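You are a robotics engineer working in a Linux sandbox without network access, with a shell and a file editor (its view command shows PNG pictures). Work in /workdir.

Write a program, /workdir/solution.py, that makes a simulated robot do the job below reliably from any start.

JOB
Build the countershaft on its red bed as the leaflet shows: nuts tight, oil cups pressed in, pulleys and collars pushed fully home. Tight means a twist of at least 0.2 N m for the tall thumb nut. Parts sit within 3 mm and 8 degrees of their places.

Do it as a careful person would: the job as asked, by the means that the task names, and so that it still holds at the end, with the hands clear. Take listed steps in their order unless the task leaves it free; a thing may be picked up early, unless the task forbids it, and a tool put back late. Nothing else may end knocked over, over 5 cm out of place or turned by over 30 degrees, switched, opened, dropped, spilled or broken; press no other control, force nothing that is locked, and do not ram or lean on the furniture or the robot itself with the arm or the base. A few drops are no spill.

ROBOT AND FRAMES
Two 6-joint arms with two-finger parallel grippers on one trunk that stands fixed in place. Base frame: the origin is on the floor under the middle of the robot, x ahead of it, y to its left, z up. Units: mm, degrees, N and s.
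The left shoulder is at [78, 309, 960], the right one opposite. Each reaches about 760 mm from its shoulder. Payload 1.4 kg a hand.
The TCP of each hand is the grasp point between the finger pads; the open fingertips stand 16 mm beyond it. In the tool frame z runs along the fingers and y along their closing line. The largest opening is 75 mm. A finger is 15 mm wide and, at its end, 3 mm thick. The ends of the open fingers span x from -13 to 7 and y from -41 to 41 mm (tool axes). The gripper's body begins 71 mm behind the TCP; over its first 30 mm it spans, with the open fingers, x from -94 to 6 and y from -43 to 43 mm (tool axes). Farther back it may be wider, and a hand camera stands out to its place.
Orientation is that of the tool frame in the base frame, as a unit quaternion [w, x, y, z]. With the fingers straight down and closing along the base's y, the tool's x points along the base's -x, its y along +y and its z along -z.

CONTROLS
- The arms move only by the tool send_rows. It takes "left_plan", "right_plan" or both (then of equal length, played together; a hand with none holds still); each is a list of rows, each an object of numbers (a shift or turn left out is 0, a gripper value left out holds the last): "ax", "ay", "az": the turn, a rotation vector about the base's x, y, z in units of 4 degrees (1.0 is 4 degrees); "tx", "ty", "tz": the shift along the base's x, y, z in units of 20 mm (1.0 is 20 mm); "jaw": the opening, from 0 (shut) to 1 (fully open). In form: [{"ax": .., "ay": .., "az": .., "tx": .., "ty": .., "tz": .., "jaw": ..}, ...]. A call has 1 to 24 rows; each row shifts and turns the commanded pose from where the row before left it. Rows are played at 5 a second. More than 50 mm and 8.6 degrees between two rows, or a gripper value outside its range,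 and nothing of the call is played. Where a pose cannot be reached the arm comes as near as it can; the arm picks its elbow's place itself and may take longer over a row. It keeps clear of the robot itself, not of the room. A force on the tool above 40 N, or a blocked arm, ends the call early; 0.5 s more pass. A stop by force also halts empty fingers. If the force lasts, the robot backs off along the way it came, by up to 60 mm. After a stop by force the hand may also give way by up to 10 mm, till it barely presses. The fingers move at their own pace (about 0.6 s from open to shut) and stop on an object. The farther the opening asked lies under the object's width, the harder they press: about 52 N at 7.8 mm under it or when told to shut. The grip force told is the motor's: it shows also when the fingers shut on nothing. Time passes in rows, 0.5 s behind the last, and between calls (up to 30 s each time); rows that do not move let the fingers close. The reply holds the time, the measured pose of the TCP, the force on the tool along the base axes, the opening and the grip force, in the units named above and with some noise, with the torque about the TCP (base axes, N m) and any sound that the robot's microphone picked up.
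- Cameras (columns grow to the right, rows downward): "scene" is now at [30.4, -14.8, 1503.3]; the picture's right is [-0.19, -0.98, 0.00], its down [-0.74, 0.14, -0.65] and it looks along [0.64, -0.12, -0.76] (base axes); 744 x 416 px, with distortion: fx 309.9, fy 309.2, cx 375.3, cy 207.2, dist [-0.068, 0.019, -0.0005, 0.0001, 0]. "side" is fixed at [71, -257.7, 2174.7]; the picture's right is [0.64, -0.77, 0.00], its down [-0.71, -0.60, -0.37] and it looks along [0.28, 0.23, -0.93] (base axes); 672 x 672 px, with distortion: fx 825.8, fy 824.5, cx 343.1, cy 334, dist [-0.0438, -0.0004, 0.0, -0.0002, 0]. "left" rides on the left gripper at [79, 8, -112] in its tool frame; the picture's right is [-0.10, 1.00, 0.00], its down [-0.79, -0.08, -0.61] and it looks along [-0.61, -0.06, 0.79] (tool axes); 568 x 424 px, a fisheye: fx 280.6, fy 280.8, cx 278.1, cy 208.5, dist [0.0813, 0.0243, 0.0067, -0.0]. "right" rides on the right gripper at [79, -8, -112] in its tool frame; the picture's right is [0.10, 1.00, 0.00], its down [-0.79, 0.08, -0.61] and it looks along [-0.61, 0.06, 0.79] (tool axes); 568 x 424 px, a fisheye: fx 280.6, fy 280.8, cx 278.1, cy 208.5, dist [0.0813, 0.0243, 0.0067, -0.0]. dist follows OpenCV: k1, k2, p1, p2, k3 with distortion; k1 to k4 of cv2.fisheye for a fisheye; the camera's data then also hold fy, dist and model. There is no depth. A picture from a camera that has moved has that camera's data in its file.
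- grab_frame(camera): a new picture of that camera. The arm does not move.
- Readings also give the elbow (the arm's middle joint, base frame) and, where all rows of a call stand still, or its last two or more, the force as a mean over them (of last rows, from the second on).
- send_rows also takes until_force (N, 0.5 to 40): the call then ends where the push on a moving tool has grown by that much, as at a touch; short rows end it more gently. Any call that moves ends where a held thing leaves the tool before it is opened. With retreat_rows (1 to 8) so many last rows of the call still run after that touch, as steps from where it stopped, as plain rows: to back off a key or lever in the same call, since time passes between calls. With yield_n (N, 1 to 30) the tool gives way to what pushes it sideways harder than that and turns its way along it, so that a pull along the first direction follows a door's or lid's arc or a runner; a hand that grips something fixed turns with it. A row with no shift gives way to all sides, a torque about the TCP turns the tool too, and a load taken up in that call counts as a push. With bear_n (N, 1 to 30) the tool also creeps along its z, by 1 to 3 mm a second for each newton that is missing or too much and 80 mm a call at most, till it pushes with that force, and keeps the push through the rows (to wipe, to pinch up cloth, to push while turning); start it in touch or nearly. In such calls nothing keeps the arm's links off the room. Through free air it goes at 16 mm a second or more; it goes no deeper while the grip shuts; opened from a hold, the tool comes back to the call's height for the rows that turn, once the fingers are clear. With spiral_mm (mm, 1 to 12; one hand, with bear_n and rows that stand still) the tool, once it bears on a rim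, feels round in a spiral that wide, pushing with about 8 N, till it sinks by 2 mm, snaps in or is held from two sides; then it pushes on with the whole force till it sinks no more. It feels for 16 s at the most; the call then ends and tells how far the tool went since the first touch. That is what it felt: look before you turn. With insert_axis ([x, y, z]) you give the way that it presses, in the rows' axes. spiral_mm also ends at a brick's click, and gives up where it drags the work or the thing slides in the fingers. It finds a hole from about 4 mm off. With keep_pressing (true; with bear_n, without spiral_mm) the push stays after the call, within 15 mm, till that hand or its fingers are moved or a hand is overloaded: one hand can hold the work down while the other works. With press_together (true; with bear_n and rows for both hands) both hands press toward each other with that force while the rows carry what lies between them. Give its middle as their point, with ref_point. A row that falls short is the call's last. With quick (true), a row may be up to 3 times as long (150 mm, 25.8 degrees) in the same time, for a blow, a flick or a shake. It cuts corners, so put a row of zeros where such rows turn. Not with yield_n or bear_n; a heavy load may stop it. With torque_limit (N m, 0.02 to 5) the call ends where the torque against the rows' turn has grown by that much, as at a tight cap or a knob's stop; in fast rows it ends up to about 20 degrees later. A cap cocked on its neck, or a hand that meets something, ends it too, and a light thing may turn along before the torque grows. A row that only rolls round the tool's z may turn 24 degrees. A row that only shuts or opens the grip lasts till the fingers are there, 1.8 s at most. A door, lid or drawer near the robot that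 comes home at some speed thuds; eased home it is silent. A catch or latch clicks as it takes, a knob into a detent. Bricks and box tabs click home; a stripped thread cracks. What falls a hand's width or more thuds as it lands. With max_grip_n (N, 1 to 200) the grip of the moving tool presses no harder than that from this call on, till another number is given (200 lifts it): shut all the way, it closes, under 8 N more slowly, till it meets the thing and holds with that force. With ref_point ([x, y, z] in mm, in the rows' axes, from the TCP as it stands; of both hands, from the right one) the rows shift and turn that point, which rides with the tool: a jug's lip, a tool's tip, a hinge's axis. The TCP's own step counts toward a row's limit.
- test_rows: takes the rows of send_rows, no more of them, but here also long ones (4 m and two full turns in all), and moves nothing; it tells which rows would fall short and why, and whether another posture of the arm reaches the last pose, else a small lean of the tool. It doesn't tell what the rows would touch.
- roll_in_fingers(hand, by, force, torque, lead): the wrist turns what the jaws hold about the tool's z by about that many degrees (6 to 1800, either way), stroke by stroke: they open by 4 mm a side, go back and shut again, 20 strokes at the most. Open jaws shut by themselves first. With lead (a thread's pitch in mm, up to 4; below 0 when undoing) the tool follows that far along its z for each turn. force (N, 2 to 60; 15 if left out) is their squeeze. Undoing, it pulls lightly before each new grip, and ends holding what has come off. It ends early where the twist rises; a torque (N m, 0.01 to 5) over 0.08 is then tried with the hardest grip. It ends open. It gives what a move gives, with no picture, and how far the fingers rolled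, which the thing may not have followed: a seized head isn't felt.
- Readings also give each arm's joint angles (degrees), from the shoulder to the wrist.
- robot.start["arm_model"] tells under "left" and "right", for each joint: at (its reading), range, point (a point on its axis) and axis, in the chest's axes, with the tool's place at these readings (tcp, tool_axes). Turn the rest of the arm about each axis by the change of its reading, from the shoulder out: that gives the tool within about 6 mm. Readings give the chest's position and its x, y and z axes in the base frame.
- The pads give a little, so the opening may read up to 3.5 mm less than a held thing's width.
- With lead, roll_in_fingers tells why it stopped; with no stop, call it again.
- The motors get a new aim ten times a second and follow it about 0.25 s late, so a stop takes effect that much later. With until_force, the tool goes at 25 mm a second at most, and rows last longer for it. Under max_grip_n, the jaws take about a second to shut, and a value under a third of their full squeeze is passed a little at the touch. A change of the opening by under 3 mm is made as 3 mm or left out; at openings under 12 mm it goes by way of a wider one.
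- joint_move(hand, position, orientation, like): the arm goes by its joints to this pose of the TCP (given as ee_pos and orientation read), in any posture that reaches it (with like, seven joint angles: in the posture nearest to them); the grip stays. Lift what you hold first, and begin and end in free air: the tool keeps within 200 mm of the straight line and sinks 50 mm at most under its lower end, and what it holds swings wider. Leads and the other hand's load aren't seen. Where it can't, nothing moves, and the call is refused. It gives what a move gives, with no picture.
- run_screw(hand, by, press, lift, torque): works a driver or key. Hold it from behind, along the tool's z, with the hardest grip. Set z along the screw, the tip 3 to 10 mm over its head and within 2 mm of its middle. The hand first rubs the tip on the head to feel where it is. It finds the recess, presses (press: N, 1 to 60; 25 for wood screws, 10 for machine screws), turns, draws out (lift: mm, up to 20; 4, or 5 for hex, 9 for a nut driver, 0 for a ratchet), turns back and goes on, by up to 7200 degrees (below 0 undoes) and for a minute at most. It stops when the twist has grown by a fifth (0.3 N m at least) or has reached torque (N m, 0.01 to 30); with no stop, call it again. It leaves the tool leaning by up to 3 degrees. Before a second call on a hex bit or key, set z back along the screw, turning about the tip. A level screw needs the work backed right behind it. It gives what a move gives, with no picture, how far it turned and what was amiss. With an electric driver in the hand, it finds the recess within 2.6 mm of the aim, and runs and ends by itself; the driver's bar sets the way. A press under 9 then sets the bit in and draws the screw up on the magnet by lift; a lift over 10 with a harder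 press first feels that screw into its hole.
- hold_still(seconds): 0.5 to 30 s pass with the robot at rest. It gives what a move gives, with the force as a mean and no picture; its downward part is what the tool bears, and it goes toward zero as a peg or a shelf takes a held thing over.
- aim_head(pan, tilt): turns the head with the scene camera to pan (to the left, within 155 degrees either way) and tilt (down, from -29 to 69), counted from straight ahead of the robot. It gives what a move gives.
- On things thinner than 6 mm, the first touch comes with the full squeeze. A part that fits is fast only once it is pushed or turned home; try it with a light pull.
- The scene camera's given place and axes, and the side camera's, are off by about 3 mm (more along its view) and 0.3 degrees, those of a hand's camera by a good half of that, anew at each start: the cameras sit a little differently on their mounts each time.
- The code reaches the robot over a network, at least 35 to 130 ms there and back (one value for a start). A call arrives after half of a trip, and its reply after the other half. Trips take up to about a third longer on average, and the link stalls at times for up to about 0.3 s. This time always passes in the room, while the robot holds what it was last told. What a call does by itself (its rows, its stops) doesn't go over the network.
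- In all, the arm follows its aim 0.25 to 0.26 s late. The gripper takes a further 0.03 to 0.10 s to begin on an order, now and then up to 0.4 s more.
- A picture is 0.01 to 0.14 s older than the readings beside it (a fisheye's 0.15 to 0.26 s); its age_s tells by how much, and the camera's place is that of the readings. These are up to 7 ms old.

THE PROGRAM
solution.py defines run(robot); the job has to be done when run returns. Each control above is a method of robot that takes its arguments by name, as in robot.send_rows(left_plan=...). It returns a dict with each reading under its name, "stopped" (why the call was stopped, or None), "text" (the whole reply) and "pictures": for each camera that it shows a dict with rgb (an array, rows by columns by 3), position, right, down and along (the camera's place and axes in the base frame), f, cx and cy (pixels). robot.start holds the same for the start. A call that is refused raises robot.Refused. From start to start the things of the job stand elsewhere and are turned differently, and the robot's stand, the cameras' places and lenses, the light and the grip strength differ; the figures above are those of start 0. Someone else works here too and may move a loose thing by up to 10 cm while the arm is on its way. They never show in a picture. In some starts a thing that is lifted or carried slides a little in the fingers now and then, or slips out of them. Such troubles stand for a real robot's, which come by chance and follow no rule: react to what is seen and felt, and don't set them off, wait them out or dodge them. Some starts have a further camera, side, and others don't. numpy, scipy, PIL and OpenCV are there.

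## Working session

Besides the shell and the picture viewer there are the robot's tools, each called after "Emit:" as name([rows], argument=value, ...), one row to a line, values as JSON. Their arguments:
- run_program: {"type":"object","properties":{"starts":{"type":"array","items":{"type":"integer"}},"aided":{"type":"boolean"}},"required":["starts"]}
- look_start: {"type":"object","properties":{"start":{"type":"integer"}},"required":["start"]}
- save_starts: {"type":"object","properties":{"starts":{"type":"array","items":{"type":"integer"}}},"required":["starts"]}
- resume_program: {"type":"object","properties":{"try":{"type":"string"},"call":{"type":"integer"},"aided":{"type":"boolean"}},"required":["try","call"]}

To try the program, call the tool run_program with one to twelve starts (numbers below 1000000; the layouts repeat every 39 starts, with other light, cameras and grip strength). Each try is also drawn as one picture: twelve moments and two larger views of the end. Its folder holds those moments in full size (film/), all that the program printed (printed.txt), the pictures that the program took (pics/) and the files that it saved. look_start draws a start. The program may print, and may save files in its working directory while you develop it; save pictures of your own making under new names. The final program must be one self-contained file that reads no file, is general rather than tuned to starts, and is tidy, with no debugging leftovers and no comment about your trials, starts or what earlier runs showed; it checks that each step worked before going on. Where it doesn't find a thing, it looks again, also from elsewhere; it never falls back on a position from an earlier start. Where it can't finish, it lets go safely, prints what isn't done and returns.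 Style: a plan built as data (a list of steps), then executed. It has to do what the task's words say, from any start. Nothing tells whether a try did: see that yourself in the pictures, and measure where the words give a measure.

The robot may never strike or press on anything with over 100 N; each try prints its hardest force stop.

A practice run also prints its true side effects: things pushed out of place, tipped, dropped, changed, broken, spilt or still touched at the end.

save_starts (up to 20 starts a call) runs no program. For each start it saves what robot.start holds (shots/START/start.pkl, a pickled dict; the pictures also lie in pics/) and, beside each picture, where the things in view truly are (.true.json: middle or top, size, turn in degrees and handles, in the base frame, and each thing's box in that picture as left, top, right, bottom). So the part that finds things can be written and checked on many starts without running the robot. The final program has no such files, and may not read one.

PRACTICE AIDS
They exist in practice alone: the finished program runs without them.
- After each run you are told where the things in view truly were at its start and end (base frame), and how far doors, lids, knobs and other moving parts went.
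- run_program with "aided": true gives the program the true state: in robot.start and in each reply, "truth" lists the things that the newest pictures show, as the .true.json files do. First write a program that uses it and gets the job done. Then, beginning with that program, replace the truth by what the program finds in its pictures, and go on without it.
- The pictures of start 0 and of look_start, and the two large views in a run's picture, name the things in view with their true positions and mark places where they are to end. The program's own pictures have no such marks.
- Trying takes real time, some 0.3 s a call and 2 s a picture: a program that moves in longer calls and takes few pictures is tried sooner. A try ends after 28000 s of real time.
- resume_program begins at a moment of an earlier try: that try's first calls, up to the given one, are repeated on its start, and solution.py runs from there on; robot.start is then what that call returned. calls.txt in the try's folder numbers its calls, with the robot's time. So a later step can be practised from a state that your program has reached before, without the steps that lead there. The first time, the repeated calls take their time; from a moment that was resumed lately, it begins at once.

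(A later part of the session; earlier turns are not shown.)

```bash
cd /workdir && cat src/i_steps.py src/f_world.py
```

```text
# ---------------------------------------------------------------- the ways to put a part in its place

PITCH, FIRST_TURN = 1.25, 36
SNUG, FIRM = .12, .26  # N m: the twist of a nut that is down and of a tight one, with the arm's own friction on top


class Seat:
    """The place of a step's part. It follows the part that it is on."""

    def __init__(self, bench, step):
        self.base, self.step = bench.placed[step.base], step

    def at(self, out=0.):
        return self.base.T @ pose(out * self.step.out) @ self.step.at

    @property
    def way(self):
        return -self.base.T[:3, :3] @ self.step.out

    def offset(self, T):
        """How far out of the seat a pose is, and its shift across the way in."""
        miss = T[:3, 3] - self.at()[:3, 3]
        return -miss @ self.way, miss - (miss @ self.way) * self.way

    def moves(self):
        """Where else the hand has to bring the part, from where it lets go of it."""
        end = self.at(self.step.rest)
        return [T @ inv(end) for T in (self.at(self.step.rim + 20), end @ turn(z=-FIRST_TURN * (self.step.kind == 'nut')))]


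def sight(bench, seat, thing, expected=0., right=lambda T: True):
    """The best fit for a part on the way into its seat. If it is not clearly seen or does not seem right, it is
    looked at from elsewhere too."""
    arm, point = bench.busy, seat.at(expected)[:3, 3]
    close = bool(arm) and norm(arm.tool[:3, 3] - point) < 75 and arm.opening > 15
    sightings = []
    for view in (None, (160, 25, 0), (170, 35, -35))[not close:]:
        picture = survey(bench, point, *view) if view else bench.look(arm)
        guesses = [Thing(thing.kind, seat.at(out) @ turn(y=lean)) for out in (expected, *np.arange(0, seat.step.rim + 2))
                   for lean in (0, -8, 8, -16, 16)[:5 if thing.kind == 'shell' else 1]]
        for guess in guesses:
            guess.loosen((.4, .8, .6, 1, 2, 1), guess.T)
        blockers = bench.blockers(picture, thing)
        there, other = refine(guesses[0], [(picture, blockers)]), seek(picture, guesses, np.zeros((1, 6)), blockers)[0]
        sightings.append(other if other.match > there.match + .03 else there)
        print('  gauge', thing.kind, round(there.match, 2), round(other.match, 2), untwist(inv(seat.at()) @ sightings[-1].T))  #D
        if sightings[-1].match > .5 and right(sightings[-1].T):
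            return sightings[-1]
    return max(sightings, key=lambda t: t.match)


def gauge(bench, seat, expected=0., right=lambda T: True):
    """Looks at a part that was put on its seat, and tells how far out of it it stands."""
    thing = bench.placed[seat.step.name]
    best = sight(bench, seat, thing, expected, right)
    if best.match < .42:
        bench.lose(thing)
        raise Trouble(f'the {thing.kind} is not in its place')
    thing.T = best.T
    thing.loosen(.1)
    return seat.offset(thing.T)[0]


def recover(bench, seat):
    """Looks for what is missing or in doubt. A part that got lost near its seat may have stayed on it."""
    kind = seat.step.kind
    if missing(bench)[kind] and (bench.doubtful is None or norm(bench.doubtful - seat.at()[:3, 3]) < 70):
        thing = sight(bench, seat, Thing(kind, seat.at()))
        if thing.match > .55:
            thing.loosen(.1)
            bench.things.append(thing)
            bench.placed[seat.step.name] = thing
    search(bench)


def lay(bench, arm, seat):
    """Lowers a shell, the shaft or a cap into its seat. An upper shell comes down clear of the shaft's shoulder,
    and the outer finger then shoves it to the middle."""
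    outward = np.sign(seat.step.at[1, 3]) * seat.base.T[:3, 1] * (seat.step.at[2, 2] < 0)
    peck(bench, arm, seat, 1.5 * outward)
    out = seat.offset(arm.carried)[0]
    if out > 2:
        arm.move(shift(z=-out) @ arm.tool, pace=6, free=False)
    arm.press(-6 * UP, arm.carried[:3, 3], start=arm.eased)
    print('  laid', untwist(inv(seat.at()) @ arm.carried))  #D
    let_go(bench, arm, 12)
    if outward.any():
        arm.reach(pose(-2 * outward) @ seat.at() @ inv(arm.grip), (0, 0, TIP), 1.3, 1.3)
        arm.send([arm.eased] * 3)
        bench.look(arm)
        print('  shove', untwist(inv(seat.at()) @ arm.carried))  #D
        arm.jaws(arm.width + 2 * abs(seat.offset(arm.carried)[1] @ outward) + .5)
        print('  shoved', untwist(inv(seat.at()) @ arm.carried), arm.opening)  #D
        arm.jaws(arm.width + 14)
    withdraw(arm)


def check_seated(bench, seat):
    def seated(T):
        miss = untwist(inv(seat.at()) @ T)
        return norm(miss[:3] * (1, 1 + (thing.kind == 'shell'), 1)) < 2.4 and norm(miss[3:]) < 10

    thing = bench.placed[seat.step.name]
    gauge(bench, seat, right=seated)
    if not seated(thing.T):
        bench.unseat(thing)
        raise Trouble(f'the {thing.kind} is not seated')


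def swing(arm, centre, hold, first, last, opening=None):
    """Sets the fingers, and takes the hand round the upright axis of a pose, from one angle to another."""
    angles = np.linspace(first, last, 2 + int(abs(first - last) / 7.6))
    orders = arm.lead(arm.trace(centre @ turn(z=a) @ hold for a in angles))
    arm.send([arm.eased] * 2 * (opening is not None) + orders, [None, opening])


def straddle(arm, goal, fix):
    """Comes down round a nut's head, anew if the arm stops too far off. Corrects the aim's fix; gives the height missed."""
    for attempt in range(8):
        if attempt:
            arm.move(shift(z=12) @ goal, pace=12, free=False)
        arm.move(pose(fix) @ goal, pace=6, free=False)
        miss = gap(goal, arm.tool)[:3]
        print('    straddle', miss, fix)  #D
        fix -= .4 * miss.clip(-5, 5)
        if np.abs(miss).max() < 2.5 + .2 * attempt:
            return miss[2]
    raise Trouble('the fingers do not come round the nut')


def start_thread(bench, arm, seat):
    """Sets a nut on its stud and gives it a first turn."""
    peck(bench, arm, seat)
    arm.load, end = -4., seat.at(seat.step.rest)
    arm.move(*(end @ turn(z=-a) @ inv(arm.grip) for a in np.linspace(0, FIRST_TURN, 5)[1:]), pace=45, free=False)
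    let_go(bench, arm)
    bench.placed[seat.step.name].T = seat.at(seat.step.rest - .3)
    withdraw(arm)


def widest_sweep(bench, seat):
    """The hand and the hold on a nut's head that can swing farthest round it, and the ends of that swing."""
    angles, sweeps = np.arange(-120, 121, 6), []
    for arm, tilt in itertools.product(bench.arms.values(), range(20, 63, 3)):
        hold = pinch((3, 0, 17.3 + tilt / 8), aim(tilt))
        scores = rate(bench, arm, seat.at() @ about('z', angles) @ hold, 36, 1.5, [shift(z=30)], bench.placed[seat.step.name])
        runs, count = ndimage.label(scores > -2.5)
        for run in range(1, count + 1):
            low, high = angles[runs == run][[0, -1]]
            middle, half = (low + high) / 2, min((high - low) / 2, 60)
            if half >= 12:
                sweeps.append((2 * half - tilt + 25 * (arm is bench.busy), arm, hold, middle + half, middle - half))
    if not sweeps:
        raise Trouble('there is no room to turn the nut')
    return max(sweeps, key=lambda sweep: sweep[0])[1:]


def tighten(bench, seat):
    """Turns a nut down stroke by stroke, and on until it resists so that it slips in the hardest grip."""
    nut, rest = bench.placed[seat.step.name], seat.step.rest
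    arm, hold, first, last = widest_sweep(bench, seat)
    print('  sweep', arm.hand, np.degrees(np.arccos(-hold[2, 2])).round(), first, last)  #D
    out, lead, fix, firm = seat.offset(nut.T)[0], PITCH * (first - last) / 360, np.zeros(3), 0
    travel(bench, arm, seat.at(out + 12) @ turn(z=first) @ hold, 36)
    for _ in range(16 + int(2 / lead)):
        out = gauge(bench, seat, out)
        if out > rest + 2.5:
            bench.unseat(nut)
            raise Trouble('the nut is not on its stud')
        strokes = int(min(out - .3, 2) / lead)
        for _ in range(max(strokes, 1)):
            level = max(out - 2, 0)
            level += straddle(arm, seat.at(level) @ turn(z=first) @ hold, fix)
            arm.load, snug = -2. * (out > rest - 1.5), 0
            for a, b in itertools.pairwise(np.linspace(first, last, 2 + int((first - last) / 13) * (strokes < 1))):
                swing(arm, seat.at(level), hold, a, b, 0 if a == first else None)
                torque = arm.reply[arm.hand + '_torque'][2] * (strokes < 1)
                snug, firm = snug + (torque > SNUG or snug > 0), firm + (torque > FIRM)
                print('   twist', arm.reply[arm.hand + '_torque'], arm.opening)  #D
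                if snug == 3:  # in a longer slip the fingers would wander off the head
                    break
            out, arm.load = max(out - lead, 0), 0.
            swing(arm, seat.at(level + 12), hold, b, first, 36)
        nut.T = seat.at(out)
        if firm >= 3:
            break
    withdraw(arm)
    if gauge(bench, seat) > 1 or firm < 3:
        raise Trouble('the nut is not tight')


def pokes(kind):
    """The opening, and poses in a part's frame with their costs, that put the fingertips on its outer face."""
    radius, face, top = SHAPES[kind].corners.max(0)
    if kind == 'oil cup':
        return 0, [(tilt / 10, shift(z=top) @ aim(tilt, yaw) @ shift(-6.5, 0, -TIP)) for tilt, yaw in grid(range(10, 61, 5), range(-60, 61, 15))]
    leans = [(lean, 180, 6.5) for lean in (10, 20, 30, 40)] + [(lean, 0, -6.5) for lean in (50, 60)]
    return min(radius + 7.5, 30), [(abs(round_) / 20 + (lean == 10), shift(y=face) @ turn(y=round_) @ aim(lean, -90, roll) @ shift(-edge, 0, -TIP))
                                   for round_ in range(-90, 91, 10) for lean, roll, edge in leans]


def push(bench, seat, out, force):
    """Pushes a part home with the fingertips."""
    thing, way, arms = bench.placed[seat.step.name], seat.way, list(bench.arms.values())
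    opening, options = pokes(thing.kind)
    costs, poses = map(np.array, zip(*options))
    scores = np.array([rate(bench, arm, seat.at() @ poses, opening, 1, [pose(-(out + 10) * way)], thing) - costs for arm in arms])
    if scores.max() == NEVER:
        raise Trouble(f'no hand can push the {thing.kind}')
    arm, poke = arms[scores.max(1).argmax()], poses[scores.max(0).argmax()]
    print('  push', arm.hand, scores.max().round(1), (seat.at() @ poke)[:3, :3].T.ravel(), out)  #D
    travel(bench, arm, seat.at(out + 10) @ poke @ shift(z=-30), opening)
    bench.look(arm)
    arm.move(seat.at(out + 10) @ poke, pace=12, free=False)
    arm.reach(seat.at(out + 4) @ poke, (0, 0, TIP), upright=1.5)
    arm.move(seat.at() @ poke, pace=8, free=False)
    arm.press(force * way, apply(arm.tool, (0, 0, TIP)))
    print('  pushed', untwist(inv(seat.at()) @ arm.tool @ inv(poke)), arm.reply[arm.hand + '_force'])  #D
    arm.send([(arm.order + arm.q) / 2, arm.q])
    thing.T, clear = seat.at(), pose(-8 * way) @ arm.tool
    arm.move(clear, clear @ shift(z=-30), pace=12, free=False)
    survey(bench, thing.middle, 160, 25, arm=arm)


def set_cup(bench, arm, seat):
    """Sets an oil cup in its hole and presses till it snaps in."""
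    peck(bench, arm, seat, force=2)
    start = arm.eased
    for force in (10, 15, 20, 25, 29):
        if not bench.heard_snap(seat.at()):
            arm.press(-force * UP, arm.carried[:3, 3], (.85, 1, 1, 1), start)
            print('  press', force, untwist(inv(seat.at()) @ arm.carried), arm.reply[arm.hand + '_force'])  #D
    arm.send([(arm.order + arm.q) / 2, arm.q])
    let_go(bench, arm)
    withdraw(arm)


def check_cup(bench, seat):
    """Presses on the cup's lid unless it was heard to snap in and is seen to be down."""
    out = gauge(bench, seat)
    for force in (25, 30):
        if out > 1.5 or not bench.heard_snap(seat.at()):
            push(bench, seat, max(out, 0), force)
            out = gauge(bench, seat)
    if out > 1.5:
        raise Trouble('the oil cup is not pressed in')


def slide_on(bench, arm, seat):
    """Threads a ring on the shaft and slides it in as far as the fingers have room."""
    peck(bench, arm, seat, depth=5.2)
    points, berth = hand_points(arm.opening + 7)
    poses = np.array([seat.at(out) @ inv(arm.grip) for out in np.arange(seat.offset(arm.carried)[0], -9, -.5).clip(0)])
    count = np.cumprod(((bench.distance(apply(poses, points)) - berth).min(1) > 1) & (arm.body.ease(poses) > NEVER)).sum()
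    if count > 2:
        arm.move(poses[count - 1], pace=8, free=False)
    safe = seat.step.rim - arm.held.shape.corners[:, 1].max() - 4
    for force in (5, 10):
        if seat.offset(arm.carried)[0] > safe:
            arm.press(force * seat.way, arm.carried[:3, 3])
    print('  slid', count / 2, untwist(inv(seat.at(seat.step.rim)) @ arm.carried), arm.order - arm.q)  #D
    if seat.offset(arm.carried)[0] > safe:
        bench.unseat(arm.held)
        arm.move(seat.at(seat.step.rim + 12) @ inv(arm.grip), pace=8, free=False)
        raise Trouble(f'the {arm.held.kind} sticks on the end of the shaft')
    let_go(bench, arm, 7)
    withdraw(arm)


def push_home(bench, seat):
    """Pushes a ring till it is seen to be home. The shaft gives way by its end play."""
    out = gauge(bench, seat, seat.offset(bench.placed[seat.step.name].T)[0])
    for force in (10, 16, 22):
        seat.base.loosen((.1, 1, .1, .05, 0, .05), seat.base.T)
        push(bench, seat, max(out, 0), force)
        out = gauge(bench, seat)
        seat.base.loosen(.1)
        if out < 1.2:
            return
    raise Trouble(f'the {seat.step.kind} is not home')


# ---------------------------------------------------------------- the bench as it is known

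NEW, STILL, CAMERA = (1.5, 1.5, 0, 0, 0, .7), (.15, .15, 0, 0, 0, .1), (2, 2, 2, .6, .6, .6)  # slacks
SURE = 1.08
FURNITURE = {'bed': 1, 'tray': 2, 'rest': 1}
WORK_AREA = (395, 770), (-420, 500)


class Relief:
    """How high things stand over the bench, with a margin round them."""
    CORNER, SIZE = np.array([300, -620]), (1300, 600)

    def __init__(self, things, margin=0):
        heights = np.full(self.SIZE, BENCH, np.float32)
        faces = [face for t in things for slab in t.shape.slabs for face in slab.faces(t.T)]
        for corners in sorted(faces, key=lambda c: c[:, 2].max()):
            cv2.fillConvexPoly(heights, np.round(corners[:, :2] - self.CORNER).astype(np.int32), corners[:, 2].max())
        self.heights = cv2.dilate(heights, cv2.getStructuringElement(cv2.MORPH_ELLIPSE, (2 * margin + 1,) * 2))

    def under(self, points):
        u, v = np.clip(np.round(points[..., :2] - self.CORNER), 0, np.array(self.SIZE[::-1]) - 1).astype(int).T
        return self.heights[v, u].T

    def chart(self, step):
        """The points of the work area, by x and y."""
        x, y = (np.arange(*limits, step) for limits in WORK_AREA)
        flat = grid(x, y)
        return np.c_[flat, self.under(flat)].reshape(len(x), len(y), 3)


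class Scene:
    """The things on the bench, and how to find them in pictures."""

    def __init__(self):
        self.things, self.holders = [], []

    def all(self, *kinds):
        return [t for t in self.things if t.kind in kinds]

    def near(self, point, reach, without=None):
        return [t for t in self.things if t is not without and norm(t.middle - point) < t.shape.radius + reach]

    def blockers(self, picture, thing):
        holders = [t for t in self.holders if norm(t.middle - thing.middle) < 40]
        return [picture.solid(t) for t in self.near(thing.middle, thing.shape.radius + 70, thing) + holders]

    def distance(self, points, without=None):
        """How far points are from the bench's top and the things on it, up to 15."""
        near = np.maximum(points[..., 2] - BENCH, BENCH_EDGE - points[..., 0]).clip(max=15)
        for thing in self.things + self.holders:
            if thing is not without:
                corners = apply(thing.T, thing.shape.corners)
                close = ((points > corners.min(0) - 15) & (points < corners.max(0) + 15)).all(-1)
                near[close] = np.minimum(near[close], thing.shape.distance(apply(inv(thing.T), points[close])))
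        return near

    def colour(self, picture, kind, without=None):
        """How likely each pixel shows a kind's material, and where none of the other things is in the way."""
        material = KINDS[kind].material
        others = [t for t in self.things if t is not without and (t.kind not in FURNITURE or KINDS[t.kind].material == material)]
        clear = picture.free & picture.bench & ~picture.silhouette(others)
        return picture.stuff(material) * clear, clear

    def evidence(self, pictures, thing):
        """How well a thing's edges and colour agree with the pictures, up to 2. NaN if none shows enough of it."""
        scores, sizes = [], []
        for picture in pictures:
            if picture.free[picture.spots(apply(thing.T, thing.shape.corners))].mean() > .7:
                trial = refine(Thing(thing.kind, thing.T, (1, 1, 0, 0, 0, 1)), [(picture, self.blockers(picture, thing))], (1.5, 1, .7))
                own, (colour, clear) = picture.silhouette([trial]), self.colour(picture, thing.kind, thing)
                if clear[own].sum() > .6 * own.sum() + 30:
                    around = ndimage.maximum_filter(own, 13)
                    scores.append(trial.match + 2 * colour[own].sum() / (clear[own].sum() + colour[around].sum()))
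                    sizes.append(own.sum())
        return np.average(scores, weights=sizes) - .04 / len(scores) if scores else np.nan

    def detect(self, picture, kind, ways):
        """Things of a kind that a picture may show besides the known ones, lying in one of the ways given."""
        radius, size = SHAPES[kind].radius, np.ptp(SHAPES[kind].corners, axis=0).min()
        ground = Relief([] if kind in FURNITURE else self.all(*FURNITURE)).chart(3)
        far = norm(ground - picture.T[:3, 3])
        shown = self.colour(picture, kind)[0][picture.spots(ground.reshape(-1, 3) + min(.7 * size, 25) * UP)]
        density = ndimage.gaussian_filter(shown.reshape(far.shape), radius / 8)
        peaks = (density == ndimage.maximum_filter(density, int(radius / 2))) & (density > .06) & (far < 300 + 12 * radius * (radius > 50))
        span = np.linspace(-1, 1, 21) * (6 + radius / 2.4)
        changes = grid(span, span, [0], [0], [0], np.linspace(-6, 6, 3 if radius < 50 else 5))
        for k in np.argsort(-density[peaks])[:5]:
            for axes, lift, holder in ways:
                things = [Thing(kind, shift(*ground[peaks][k]) @ yaw @ standing(kind, axes, lift), (2, 2, 0, 0, 0, 4), holder)
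                          for yaw in headings(kind, axes, 15)]
                blockers = self.blockers(picture, things[0])
                if radius > 50:
                    blur = max(1.3, round(.06 * span[-1] * picture.focal[0] / far[peaks][k]))
                    things = seek(picture, things, changes, blockers, 3, blur)
                yield from seek(picture, things, changes / (4 if radius > 50 else 1), blockers, 2)

    def candidates(self, picture, kinds, fallen):
        """What a picture may show of some kinds, laid out or else fallen in any way; the likeliest first."""
        found = [(self.evidence([picture], thing), thing) for kind in kinds for thing in
                 self.detect(picture, kind, KINDS[kind].kit + [(axes, 0, None) for axes, _ in KINDS[kind].rests if fallen])]
        return [thing for _, thing in sorted((f for f in found if f[0] > SURE - .2 * fallen), key=lambda f: -f[0])]

    def identify(self, pictures, wanted, fallen=False):
        """Adds as many things of each kind as are wanted, if the pictures show them; gives them."""
        found = [(0, thing) for picture in pictures for thing in self.candidates(picture, wanted, fallen)[:12 if fallen else None]]
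        for _, thing in found * fallen:
            leaning = Thing(thing.kind, thing.T, (2, 2, 2, 8, 8, 8))
            found.append((.07, refine(leaning, [(p, self.blockers(p, thing)) for p in pictures], (4, 3, 2, 1.3, .9, .7))))
        scores = np.nan_to_num([self.evidence(pictures, thing) - doubt for doubt, thing in found])
        added, wanted = [], collections.Counter(wanted)
        for k in np.argsort(-scores):
            thing = found[k][1]
            alone = all(t.shape.distance(apply(inv(t.T), thing.middle)) > 5 and norm(t.middle - thing.middle) > 18 for t in added)
            if alone or fallen and (scores > scores[k]).sum() < 5: print('    cand', thing.kind, round(scores[k], 2), thing.middle.round(1), thing.T[2, :3], found[k][0], 'taken' * bool(alone and scores[k] > SURE and wanted[thing.kind]))  #D
            if scores[k] > SURE and wanted[thing.kind] and alone:
                wanted[thing.kind] -= 1
                thing.loosen(NEW)
                added.append(thing)
        self.things += added
        return added


class Bench(Scene):
    """The scene with the robot at work in it."""

    def __init__(self, robot):
        super().__init__()
        self.robot = robot
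        self.arms = {hand: Arm(robot, hand) for hand in SIDES}
        self.placed, self.busy, self.doubtful = {}, None, None

    def heard_snap(self, T):
        """Whether something has snapped while a hand was at a pose."""
        return any(norm(place - T[:3, 3]) < 55 for arm in self.arms.values() for place in arm.snaps)

    def loose(self, kind=None):
        return [t for t in self.things if t.kind not in FURNITURE and t not in self.placed.values() and kind in (None, t.kind)]

    def unseat(self, thing):
        self.placed = {name: t for name, t in self.placed.items() if t is not thing}

    def lose(self, thing):
        """Strikes out a thing that is not where it was thought to be."""
        self.unseat(thing)
        self.things, self.doubtful = [t for t in self.things if t is not thing], thing.middle

    def glance(self, arm):
        """Takes a picture with the hand's camera, and corrects the arm's body and the things by it. Gives it with
        the fingers ruled out and as it is. Its `match` is 0 if it does not show what is known."""
        picture, bare = arm.view()
        things = self.near(picture.T[:3, 3], 330 if arm.trained else 600)
        held = [(arm.held.shape, inv(arm.mount) @ arm.grip)] if arm.held else []
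        for wide in (False, True)[not arm.trained:]:
            if things and picture.match < .62:
                trial, copies = copy.copy(picture), [copy.copy(t) for t in things]
                if wide:
                    register(trial, copies)
                match = fit(trial, copies, held, CAMERA)
                jump = gap(arm.tool, trial.T @ inv(arm.mount))
                if match < .62: print('    fit', wide, round(match, 2), jump.round(1))  #D
                if match > max(picture.match, .45) and (norm(jump * np.repeat([1, 5], 3)) < 120 * (match - .38) if arm.trained else match > .55):
                    picture.match, bare.T, fitted = match, trial.T, copies
        if picture.match:
            picture.T = bare.T
            arm.learn(picture.T @ inv(arm.mount))
            for thing, other in zip(things, fitted):
                thing.T = other.T
        return picture, bare

    def look(self, arm, slid=(.1, .1, .3, .1, .3, .1)):
        """A glance that has to show what is known, and that also corrects the grip on a held thing."""
        picture, bare = self.glance(arm)
        if not picture.match:
            raise Trouble('the bench does not look as it did')
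        if arm.held:
            self.check_grip(arm, bare, slid)
        return picture

    def check_grip(self, arm, picture, slack):
        """Fits the held thing, which can only slide and turn between the pads. An oil cup can also rock."""
        thing, rocks = arm.held, arm.held.kind == 'oil cup'
        thing.T = arm.carried
        thing.loosen((.2, .3, .4, 1.5, 2.5, .1) if rocks else slack, arm.pads)
        blockers = self.blockers(picture, thing)
        best = refine(thing, [(picture, blockers)], (2, 1.3, .9, .7)[not rocks:])
        if self.distance(apply(thing.T, thing.shape.corners)).min() > 2:
            thing.loosen((.3, .1, 1, .1, 1.5, .1), arm.pads)
            guesses = [thing.after([0, 0, 0, 0, angle, 0]) for angle in range(-18, 19, 6)]
            slid = seek(picture, guesses, grid(range(-4, 5), [0], range(-12, 3), [0], (-2, 0, 2), [0]), blockers)[0]
            print('    grip', round(best.match, 2), round(slid.match, 2), untwist(inv(arm.pads) @ slid.T @ thing.pivot).round(1))  #D
            best = slid if slid.match > best.match + .1 else best
        thing.T, thing.match, arm.grip = best.T, best.match, inv(arm.tool) @ best.T
```

```bash
cd /workdir && cat src/d_arm.py && ls runs | tail -40 | tr '\n' ' ' && cat ed.py off.py ctx.sh pk.sh
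```

```text
# ---------------------------------------------------------------- one arm

OPEN, TIP, PAD = 75., 16., 11.
CLEAR_ROWS = 281  # beyond these, a hand's camera sees the gripper's body
ROW = np.repeat([20., 4.], 3)
FINGER = np.array([  # along the tool's z: front edge, thickness, back edge
    (15.5, 6.5, 2.6, -6.5), (4, 6.5, 4.7, -17.1), (-3, 6.6, 5.8, -21.7), (-12, 6.7, 7.5, -27.4),
    (-25, 7, 12.6, -35.4), (-40, 7, 18.8, -60), (-50, 8, 23, -92), (-70, 8, 28, -94)])


def finger_edges(opening):
    """Points and tangents on the outlines of both fingers, in the tool frame."""
    z, front, thickness, back = FINGER[:5].T
    at, lines = np.linspace(0, 4, 44), []
    for side in (-1, 1):
        for nodes in ((front, side * (opening / 2 + thickness), z), (back, side * opening / 2 + 0 * z, z)):
            lines.append(np.stack([np.interp(at, range(5), n) for n in nodes], 1))
        lines.append(np.array([(6.5, side * (opening / 2 + y), 16) for y in (.6, .7, .8)]))
    return np.vstack(lines), unit(np.vstack([np.gradient(line, axis=0) for line in lines]))


class Arm:
    """A soft arm. Its joints stop short of their orders by friction. `chain` is the arm as it is read and
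    ordered, `body` the arm as it truly is, learnt from its camera."""
    STIFFNESS = np.radians([80, 80, 80, 10, 10, 10])
    FRICTION = np.array([.3, 1.1, .7, .5, .42, .42])
    FLEX = np.array([.1, .045, .045, .03, .11, .07])
    PLAY = np.array([.14, 0, 0, 0, .015, .03])
    FLAWS = np.array([0, 1, 0, 0, 0, 0, 0, 0, 0, 0, -.9, 0, .2, .2, -2.7])
    DOUBT = np.array([.6, .6, .3, 3, 3, 3, 9, 7, 3, .2, .5, .3, .5, .5, 1])
    DRIFT = np.array([.01, .01, .01, .04, .04, .04, .4, .4, .4, 0, 0, 0, 0, 0, 0])

    def __init__(self, robot, hand):
        self.robot, self.hand, self.side = robot, hand, SIDES[hand]
        self.chain = Chain(robot.start, hand)
        self.flaws, self.doubt, self.last_seen = self.FLAWS, np.diag(self.DOUBT ** 2), np.eye(4)
        self.body = self.chain.bent(self.flaws)
        self.snaps, self.trained = [], False
        self.note(robot.start)
        self.order, self.sent = self.q, self.chain.at(self.q)
        self.lag = np.array([-self.FRICTION, self.FRICTION])
        self.held, self.grip, self.width, self.source, self.load = None, None, 0., None, 0.
        self.find_mount(Picture(robot.start['pictures'][hand]))

    def note(self, reply):
        w, x, y, z = reply[self.hand + '_orientation']
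        read = pose(reply[self.hand + '_ee_pos'], Rotation.from_quat([x, y, z, w]).as_matrix())
        q = np.array(reply[self.hand + '_joint angles'])[Chain.JOINTS]
        T, J = self.chain.forward(q)
        trust = np.repeat([.16, .5], 3)
        self.q = q + np.linalg.solve((J.T * trust) @ J + np.eye(6), J.T @ (trust * gap(T, read)))
        self.opening = reply[self.hand + '_gripper_width']
        self.reply = reply
        if 'snap' in reply.get('text', ''):
            self.snaps.append(self.body.at(self.q)[:3, 3])

    def find_mount(self, picture):
        """Places the camera on the hand by the outlines of the open fingers."""
        M = inv(picture.T) @ self.chain.at(self.q)
        points, tangents = finger_edges(self.opening)
        tangents = tangents @ M[:3, :3].T
        changes = grid(np.arange(-7, 7.1, .5), np.arange(-7, 7.1, .5), (-4, 0, 4), [0], [0], [0])
        M = twist(changes[picture.scan(apply(M, points), tangents, np.eye(4), changes, 1.2).argmax()]) @ M
        for width in (2, 1.5, 1, .7):
            pixels, normals, rate = picture.across(apply(M, points), tangents)
            steps = picture.steps(pixels, normals, 2.5 * width, np.ones(len(points)))
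            M = shift(*snap((normals[:, None] @ rate)[:, 0], *steps, width, np.full(3, .2), 0)[0]) @ M
        self.mount = inv(M)

    def view(self):
        """A new picture of the hand's camera: with the fingers ruled out, and with only the gripper's body."""
        picture = Picture(self.robot.grab_frame(camera=self.hand)['pictures'][self.hand], CLEAR_ROWS)
        picture.T = self.tool @ self.mount
        z, front, thickness, back = FINGER.T
        sections = [np.array([np.c_[x, side * (self.opening / 2 + t), z] for x in (front, back) for t in (0 * z, thickness)])
                    for side in (-1, 1)]
        fingers = picture.cover([apply(inv(self.mount), s[:, k:k + 2].reshape(-1, 3)) for s in sections for k in range(len(z) - 1)])
        return picture.without(ndimage.maximum_filter(fingers, 7)), picture

    @property
    def pads(self):
        """A frame between the pads, with y along their closing line and x level."""
        tool = self.tool
        level = unit(np.cross(tool[:3, 1], UP))
        return pose(apply(tool, (0, 0, PAD)), np.c_[level, tool[:3, 1], np.cross(level, tool[:3, 1])])

    @property
    def carried(self):
        """The pose of the held thing."""
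        return self.tool @ self.grip

    @property
    def emptied(self):
        return self.opening < self.width - 4

    @property
    def pull(self):
        """For each joint, which way its motor draws it, from -1 to 1."""
        return np.clip((self.order - self.q - self.sag - self.lag.mean(0)) / (.6 * self.FRICTION), -1, 1)

    @property
    def joints(self):
        """The joints' angles, allowing for their play and give."""
        return self.q - self.PLAY * self.pull - self.FLEX * (self.order - self.q)

    @property
    def tool(self):
        return self.body.at(self.joints)

    @property
    def sag(self):
        return self.strain(self.load * UP)

    @property
    def eased(self):
        """The order under which the arm bears its load, pushes on nothing and stays where it is."""
        return self.q + self.sag + self.lag.mean(0) + np.array([.7, .3, .3, .3, .6, .6]) * self.FRICTION * self.pull

    def learn(self, tool):
        """Corrects the body by a pose of the tool that was seen."""
        way = min(1, .05 + apart(self.last_seen, tool) / 100)
        doubt, before = self.doubt + way * np.diag(self.DRIFT ** 2), self.flaws
        for _ in range(3):
            rates = self.body.rates(self.joints)
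            gain = doubt @ rates.T @ np.linalg.inv(rates @ doubt @ rates.T + np.diag(np.repeat([.03, .01], 3) ** 2))
            self.flaws = before + gain @ (gap(self.tool, tool) + rates @ (self.flaws - before))
            self.body = self.chain.bent(self.flaws)
        self.doubt, self.last_seen = doubt - gain @ rates @ doubt, tool

    def strain(self, force, point=None, torque=(0, 0, 0)):
        """How far the orders must lead the joints to exert a force at a point."""
        T, J = self.body.forward(self.q)
        moment = np.cross(np.zeros(3) if point is None else point - T[:3, 3], force) / 1000 + torque
        return (np.degrees(J[:3].T @ force) / 1000 + J[3:].T @ moment) / self.STIFFNESS

    def send(self, orders, openings=()):
        """Plays joint orders, one to a row, or more rows where one would be too long."""
        rows = []
        for k, order in enumerate(orders):
            step = gap(self.sent, self.chain.at(order))
            for between in np.linspace(self.order, order, 2 + int(max(norm(step[:3]) / 45, norm(step[3:]) / 8)))[1:]:
                row = np.round(gap(self.sent, self.chain.at(between)) / ROW * 200) / 200
                row *= not np.array_equal(order, self.order)
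                self.sent = moved(self.sent, row * ROW)
                rows.append(dict(zip(('tx', 'ty', 'tz', 'ax', 'ay', 'az'), row.tolist())))
                if k < len(openings) and openings[k] is not None:
                    rows[-1]['jaw'] = float(np.clip(openings[k] / OPEN, 0, 1))
            self.order = np.array(order)
        for k in range(0, len(rows), 24):
            self.note(self.robot.send_rows(**{self.hand + '_plan': rows[k:k + 24]}))
            if self.reply['stopped']:
                why = self.reply['stopped']
                self.jump(self.chain.at(self.q))
                raise (Blocked if 'blocked' in why else Trouble)(why)
            if self.held and self.emptied:
                raise Trouble(f'the {self.held.kind} has left the fingers')

    def jump(self, T):
        """Goes to a pose in free air by the joints. From then on the order is known exactly."""
        x, y, z, w = Rotation.from_matrix(T[:3, :3]).as_quat()
        self.note(self.robot.joint_move(hand=self.hand, position=T[:3, 3].tolist(), orientation=[w, x, y, z]))
        self.order, self.sent = self.chain.solve(T, self.q, -10), T

    def recentre(self):
        """Gives the order anew if the lag has become lopsided, as it does when the robot has cut rows short."""
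        if (np.abs(self.lag.mean(0)) > .8 * self.FRICTION).any():
            print('  recentre', self.lag.mean(0))  #D
            self.lag -= self.lag.mean(0)
            self.jump(self.chain.at(self.q + self.sag))

    def posture(self, T, near=None):
        """True joint angles for a pose, or for one close to it."""
        q = self.body.solve(T, near)
        if apart(self.body.at(q), T) > 40:
            raise Trouble(f'the {self.hand} arm cannot reach {np.round(T[:3, 3])}')
        return q

    def trace(self, poses):
        """True joint angles from here through the poses."""
        return list(itertools.accumulate(poses, lambda q, T: self.posture(T, q), initial=self.joints))

    def line(self, goals, pace):
        """Poses along straight lines through the goals, easing in and out."""
        poses = [self.tool, *goals]
        steps = [gap(a, b) for a, b in zip(poses, poses[1:])]
        marks = np.cumsum([0] + [max(norm(s[:3]), 5 * norm(s[3:]), .01) for s in steps])
        share = np.linspace(0, 1, 3 + int(1.3 * marks[-1] / pace))[1:]
        for at in marks[-1] * (share - .12 * np.sin(2 * np.pi * share)):
            k = min(np.searchsorted(marks, at), len(steps)) - 1
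            yield moved(poses[k], steps[k] * (at - marks[k]) / (marks[k + 1] - marks[k]))

    def lead(self, path):
        """Orders for a path of true joint angles, allowing for friction, play and load."""
        orders, side, anchor = [], self.pull, path[0]
        for q in path[1:]:
            stirs = np.abs(q - anchor) > .05
            side, anchor = np.where(stirs, np.sign(q - anchor), side), np.where(stirs, q, anchor)
            lag = self.lag.mean(0) + side * (self.lag[1] - self.lag[0]) / 2
            lag += np.degrees(self.chain.forward(q)[1][2]) * self.load / 1000 / self.STIFFNESS
            orders.append(q + self.PLAY * side + (1 + self.FLEX) * lag)
        return orders

    def move(self, *goals, pace=35., opening=None, free=True):
        path = self.trace(self.line(goals, pace))
        orders = self.lead(path)
        self.send(orders + orders[-1:], [opening])
        if free and apart(self.tool, self.body.at(path[-1])) > 30:
            raise Trouble(f'something is in the way of the {self.hand} arm')
        travel = path[-1] - path[-4:][0]
        for k in np.nonzero(free & (np.abs(travel) > self.FRICTION) & (travel * (path[-1] - path[-2]) > 0))[0]:
            end, limit = int(travel[k] > 0), self.FRICTION[k]
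            change = np.clip(self.order[k] - self.q[k] - self.sag[k] - self.lag[end, k], -limit, limit)
            self.lag[[end, 1 - end], k] += [.25 * change, .05 * change]

    def reach(self, goal, point=(0, 0, 0), across=1., upright=2.):
        """Comes to a pose, again and again and ever less exacting, till a point of the tool frame is near enough."""
        extra = np.zeros(6)
        for leeway in np.linspace(.6, 2.6, 21).clip(1):
            miss = gap(self.tool @ shift(*point), goal @ shift(*point)) / leeway
            if norm(miss[:2]) < across and abs(miss[2]) < upright and norm(miss[3:]) < 2:
                return
            start, end = self.trace([goal])
            order = self.lead([start, end])[0] + extra * np.sign(end - start)
            self.send([order, order])
            stuck = np.abs(self.joints - start) < np.minimum(.3 * np.abs(end - start) - .03, .1)
            extra = np.where(stuck, np.minimum(extra + .15 * self.FRICTION, self.FRICTION), 0)

    def jaws(self, opening):
        self.send([self.eased] * 4, [None, None, None, opening])

    def press(self, force, point, shares=(.25, .5, .75, 1, 1, 1), start=None):
        """Pushes with a point of the hand, rising to the force by shares, or as far as the robot will."""
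        start, push = self.order if start is None else start, self.strain(force, point)
        with contextlib.suppress(Blocked):
            self.send([start + share * push for share in shares])
031_start25 031_start30 031_start33 031_start37 031_start5 032_start22 033_start22 034_start0 035_start0 036_start22 037_start0 037_start1 037_start11 037_start18 037_start25 037_start30 037_start5 037_start7 038_start1 039_start1 040_start1 041_start1 042_start1 043_start1 044_start3 044_start4 044_start40 044_start57 044_start6 044_start64 044_start69 044_start8 045_start10 045_start12 045_start13 045_start3 045_start40 045_start6 045_start8 045_start9 def sub(f,a,b):
    f='/workdir/src/'+f; import glob; f,=glob.glob(f+'*')
    s=open(f).read(); assert s.count(a)==1,(f,a,s.count(a)); open(f,'w').write(s.replace(a,b))
def redo(f,start,end,new):
    f='/workdir/src/'+f; import glob; f,=glob.glob(f+'*')
    s=open(f).read(); assert s.count(start)==1,(start,s.count(start)); i=s.index(start); j=s.index(end,i+1) if end else len(s); open(f,'w').write(s[:i]+new+s[j:])
from lib import *
class Fake:
    def __init__(s,n): s.start=start(n); s.n=0
def truth_of(n):
    d=json.load(open(f'/workdir/shots/{n}/pics/000_scene.true.json')); return d['things'] if isinstance(d,dict) else d
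BEDS=np.load('/workdir/beds.npy')
TRAYL=[]
for y, s in ((212, 1), (-152, -1)):
    TRAYL += [('lower shell', 465, y, 773.9), ('upper shell', 530, y, 752), ('cap', 615, y, 752), ('nut', 465, y + 68 * s, 752), ('nut', 530, y + 68 * s, 752), ('oil cup', 615, y + 68 * s, 754)]
TRAYL += [('spacer', 464.5, 348, 765.2), ('vee pulley', 550.6, 348, 781), ('collar', 635.5, 348, 766.4), ('flanged pulley', 499.2, -288, 778.8), ('collar', 600.3, -288, 766.4)]
def pic(run,n):
    d=lk(run,n); p=Picture(d['shot'],281); p.T=rigid(d['after']@d['mount']); p.free[277:]=False; p.match=d['match']
    z, front, thickness, back = FINGER.T
    sections = [np.array([np.c_[x, side * (d['opening'] / 2 + t), z] for x in (front, back) for t in (0 * z, thickness)]) for side in (-1, 1)]
    fingers = p.cover([apply(inv(d['mount']), s[:, k:k + 2].reshape(-1, 3)) for s in sections for k in range(len(z) - 1)])
    return p.without(ndimage.maximum_filter(fingers, 7)),p,d
class FR:
    def __init__(s): s.start=None; s.Refused=Exception
def ck(path):
    src=open('/workdir/dev.py').read(); g=dict(globals()); exec(src[src.index('class Counted'):src.index('def overlay')]+src[src.index('def restore'):],g)
    return g['restore'](FR(),path)
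#!/bin/bash
# ctx.sh run call [lines]
grep -B${3:-14} "CHECKPOINT t$2 " /workdir/runs/$1/log.txt | grep -v "^    cand\|furniture\|^    fit\|CHECKPOINT" | sed 's/ \+/ /g' | cut -c1-150; echo
#!/bin/bash
# pk.sh run call : pecks of the attempt that ended in that trouble
awk -v c="CHECKPOINT $2 " '/^==/{b=""} {b=b $0 "\n"} index($0,c){printf "%s", b; exit}' /workdir/runs/$1/log.txt | sed 's/ \+/ /g' | egrep "^==|air|peck|held|slid|^[a-z]" | awk '/^ held/{h=$0; next} /^ air/{printf "%s", substr($0,1,index($0,"]")); next} {print $0 (/peck/? "  |" substr(h,6,5) substr(h,index(h,"true")+8) :"")}' | sed 's/part \[[^]]*\]//; s/\([0-9]\.[0-9]\)[0-9]/\1/g' | cut -c1-200; echo
```

```bash
cd /workdir && grep -H "left the fingers\|leaves the tool\|slipped\|left the tool\|dropped" runs/*/log.txt runs/*/printed.txt 2>/dev/null | grep -v DROPPED | sed 's/ \+/ /g' | cut -c1-200 | head -30; cat runs/044_start57/printed.txt
```

```text
runs/021_start0/log.txt: ! send_rows ['stopped in row 4 (right hand): the held thing left the tool; the commanded pose is now the measured one']
runs/021_start0/log.txt:the right arm was stopped: stopped in row 4 (right hand): the held thing left the tool; the commanded pose is now the measured one
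runs/022_start0/log.txt: ! send_rows ['stopped in row 6 (right hand): the held thing left the tool; the commanded pose is now the measured one']
runs/028_start2/log.txt: ! send_rows ['stopped in row 6 (left hand): the held thing left the tool; the commanded pose is now the measured one']
runs/028_start2/log.txt:TROUBLE shaft the left arm was stopped: stopped in row 6 (left hand): the held thing left the tool; the commanded pose is now the measured one
runs/028_start25/log.txt: ! send_rows ['stopped in row 6 (right hand): the held thing left the tool; the commanded pose is now the measured one']
runs/028_start25/log.txt:TROUBLE right rear nut the right arm was stopped: stopped in row 6 (right hand): the held thing left the tool; the commanded pose is now the measured one
runs/029_start25/log.txt: ! send_rows ['stopped in row 5 (right hand): the held thing left the tool; the commanded pose is now the measured one']
runs/029_start25/log.txt:TROUBLE right lower shell the right arm was stopped: stopped in row 5 (right hand): the held thing left the tool; the commanded pose is now the measured one
runs/030_start1/log.txt: ! send_rows ['stopped in row 4 (left hand): the held thing left the tool; the commanded pose is now the measured one']
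runs/030_start1/log.txt:left rear nut: stopped in row 4 (left hand): the held thing left the tool; the commanded pose is now the measured one
runs/037_start18/log.txt: ! send_rows ['stopped in row 6 (right hand): the held thing left the tool; the commanded pose is now the measured one']
runs/037_start18/log.txt:right rear nut: stopped in row 6 (right hand): the held thing left the tool; the commanded pose is now the measured one
runs/037_start18/log.txt: ! send_rows ['heard: thud', 'stopped in row 9 (right hand): the held thing left the tool; the commanded pose is now the measured one']
runs/037_start18/log.txt:right rear nut: stopped in row 9 (right hand): the held thing left the tool; the commanded pose is now the measured one
runs/037_start25/log.txt: ! send_rows ['stopped in row 4 (left hand): the held thing left the tool; the commanded pose is now the measured one']
runs/037_start25/log.txt:left upper shell: stopped in row 4 (left hand): the held thing left the tool; the commanded pose is now the measured one
runs/042_start1/log.txt: ! send_rows ['stopped in row 3 (left hand): the held thing left the tool; the commanded pose is now the measured one']
runs/043_start1/log.txt: ! send_rows ['stopped in row 3 (left hand): the held thing left the tool; the commanded pose is now the measured one']
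runs/043_start1/log.txt:stopped in row 3 (left hand): the held thing left the tool; the commanded pose is now the measured one
runs/043_start1/log.txt: ! send_rows ['stopped in row 3 (left hand): the held thing left the tool; the commanded pose is now the measured one']
runs/043_start1/log.txt:stopped in row 3 (left hand): the held thing left the tool; the commanded pose is now the measured one
runs/043_start1/log.txt: ! send_rows ['stopped in row 3 (left hand): the held thing left the tool; the commanded pose is now the measured one']
runs/043_start1/log.txt:stopped in row 3 (left hand): the held thing left the tool; the commanded pose is now the measured one
runs/043_start1/log.txt: ! send_rows ['stopped in row 4 (left hand): the held thing left the tool; the commanded pose is now the measured one']
runs/043_start1/log.txt:stopped in row 4 (left hand): the held thing left the tool; the commanded pose is now the measured one
runs/044_start3/log.txt: ! send_rows ['stopped in row 5 (right hand): the held thing left the tool; the commanded pose is now the measured one']
runs/044_start3/log.txt:right cap: stopped in row 5 (right hand): the held thing left the tool; the commanded pose is now the measured one
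runs/044_start8/log.txt: ! send_rows ['stopped in row 6 (left hand): the held thing left the tool; the commanded pose is now the measured one']
runs/044_start8/log.txt:shaft: stopped in row 6 (left hand): the held thing left the tool; the commanded pose is now the measured one
TROUBLE left cap c 182 look 49 the cap is no longer where it was
TROUBLE left spacer c 993 look 153 the fingers missed the spacer
TROUBLE left spacer c 1010 look 158 the fingers missed the spacer
TROUBLE left spacer c 1027 look 163 the fingers missed the spacer
end: real 4369 cpu 131 calls 1254 pics 215 MB 478
```

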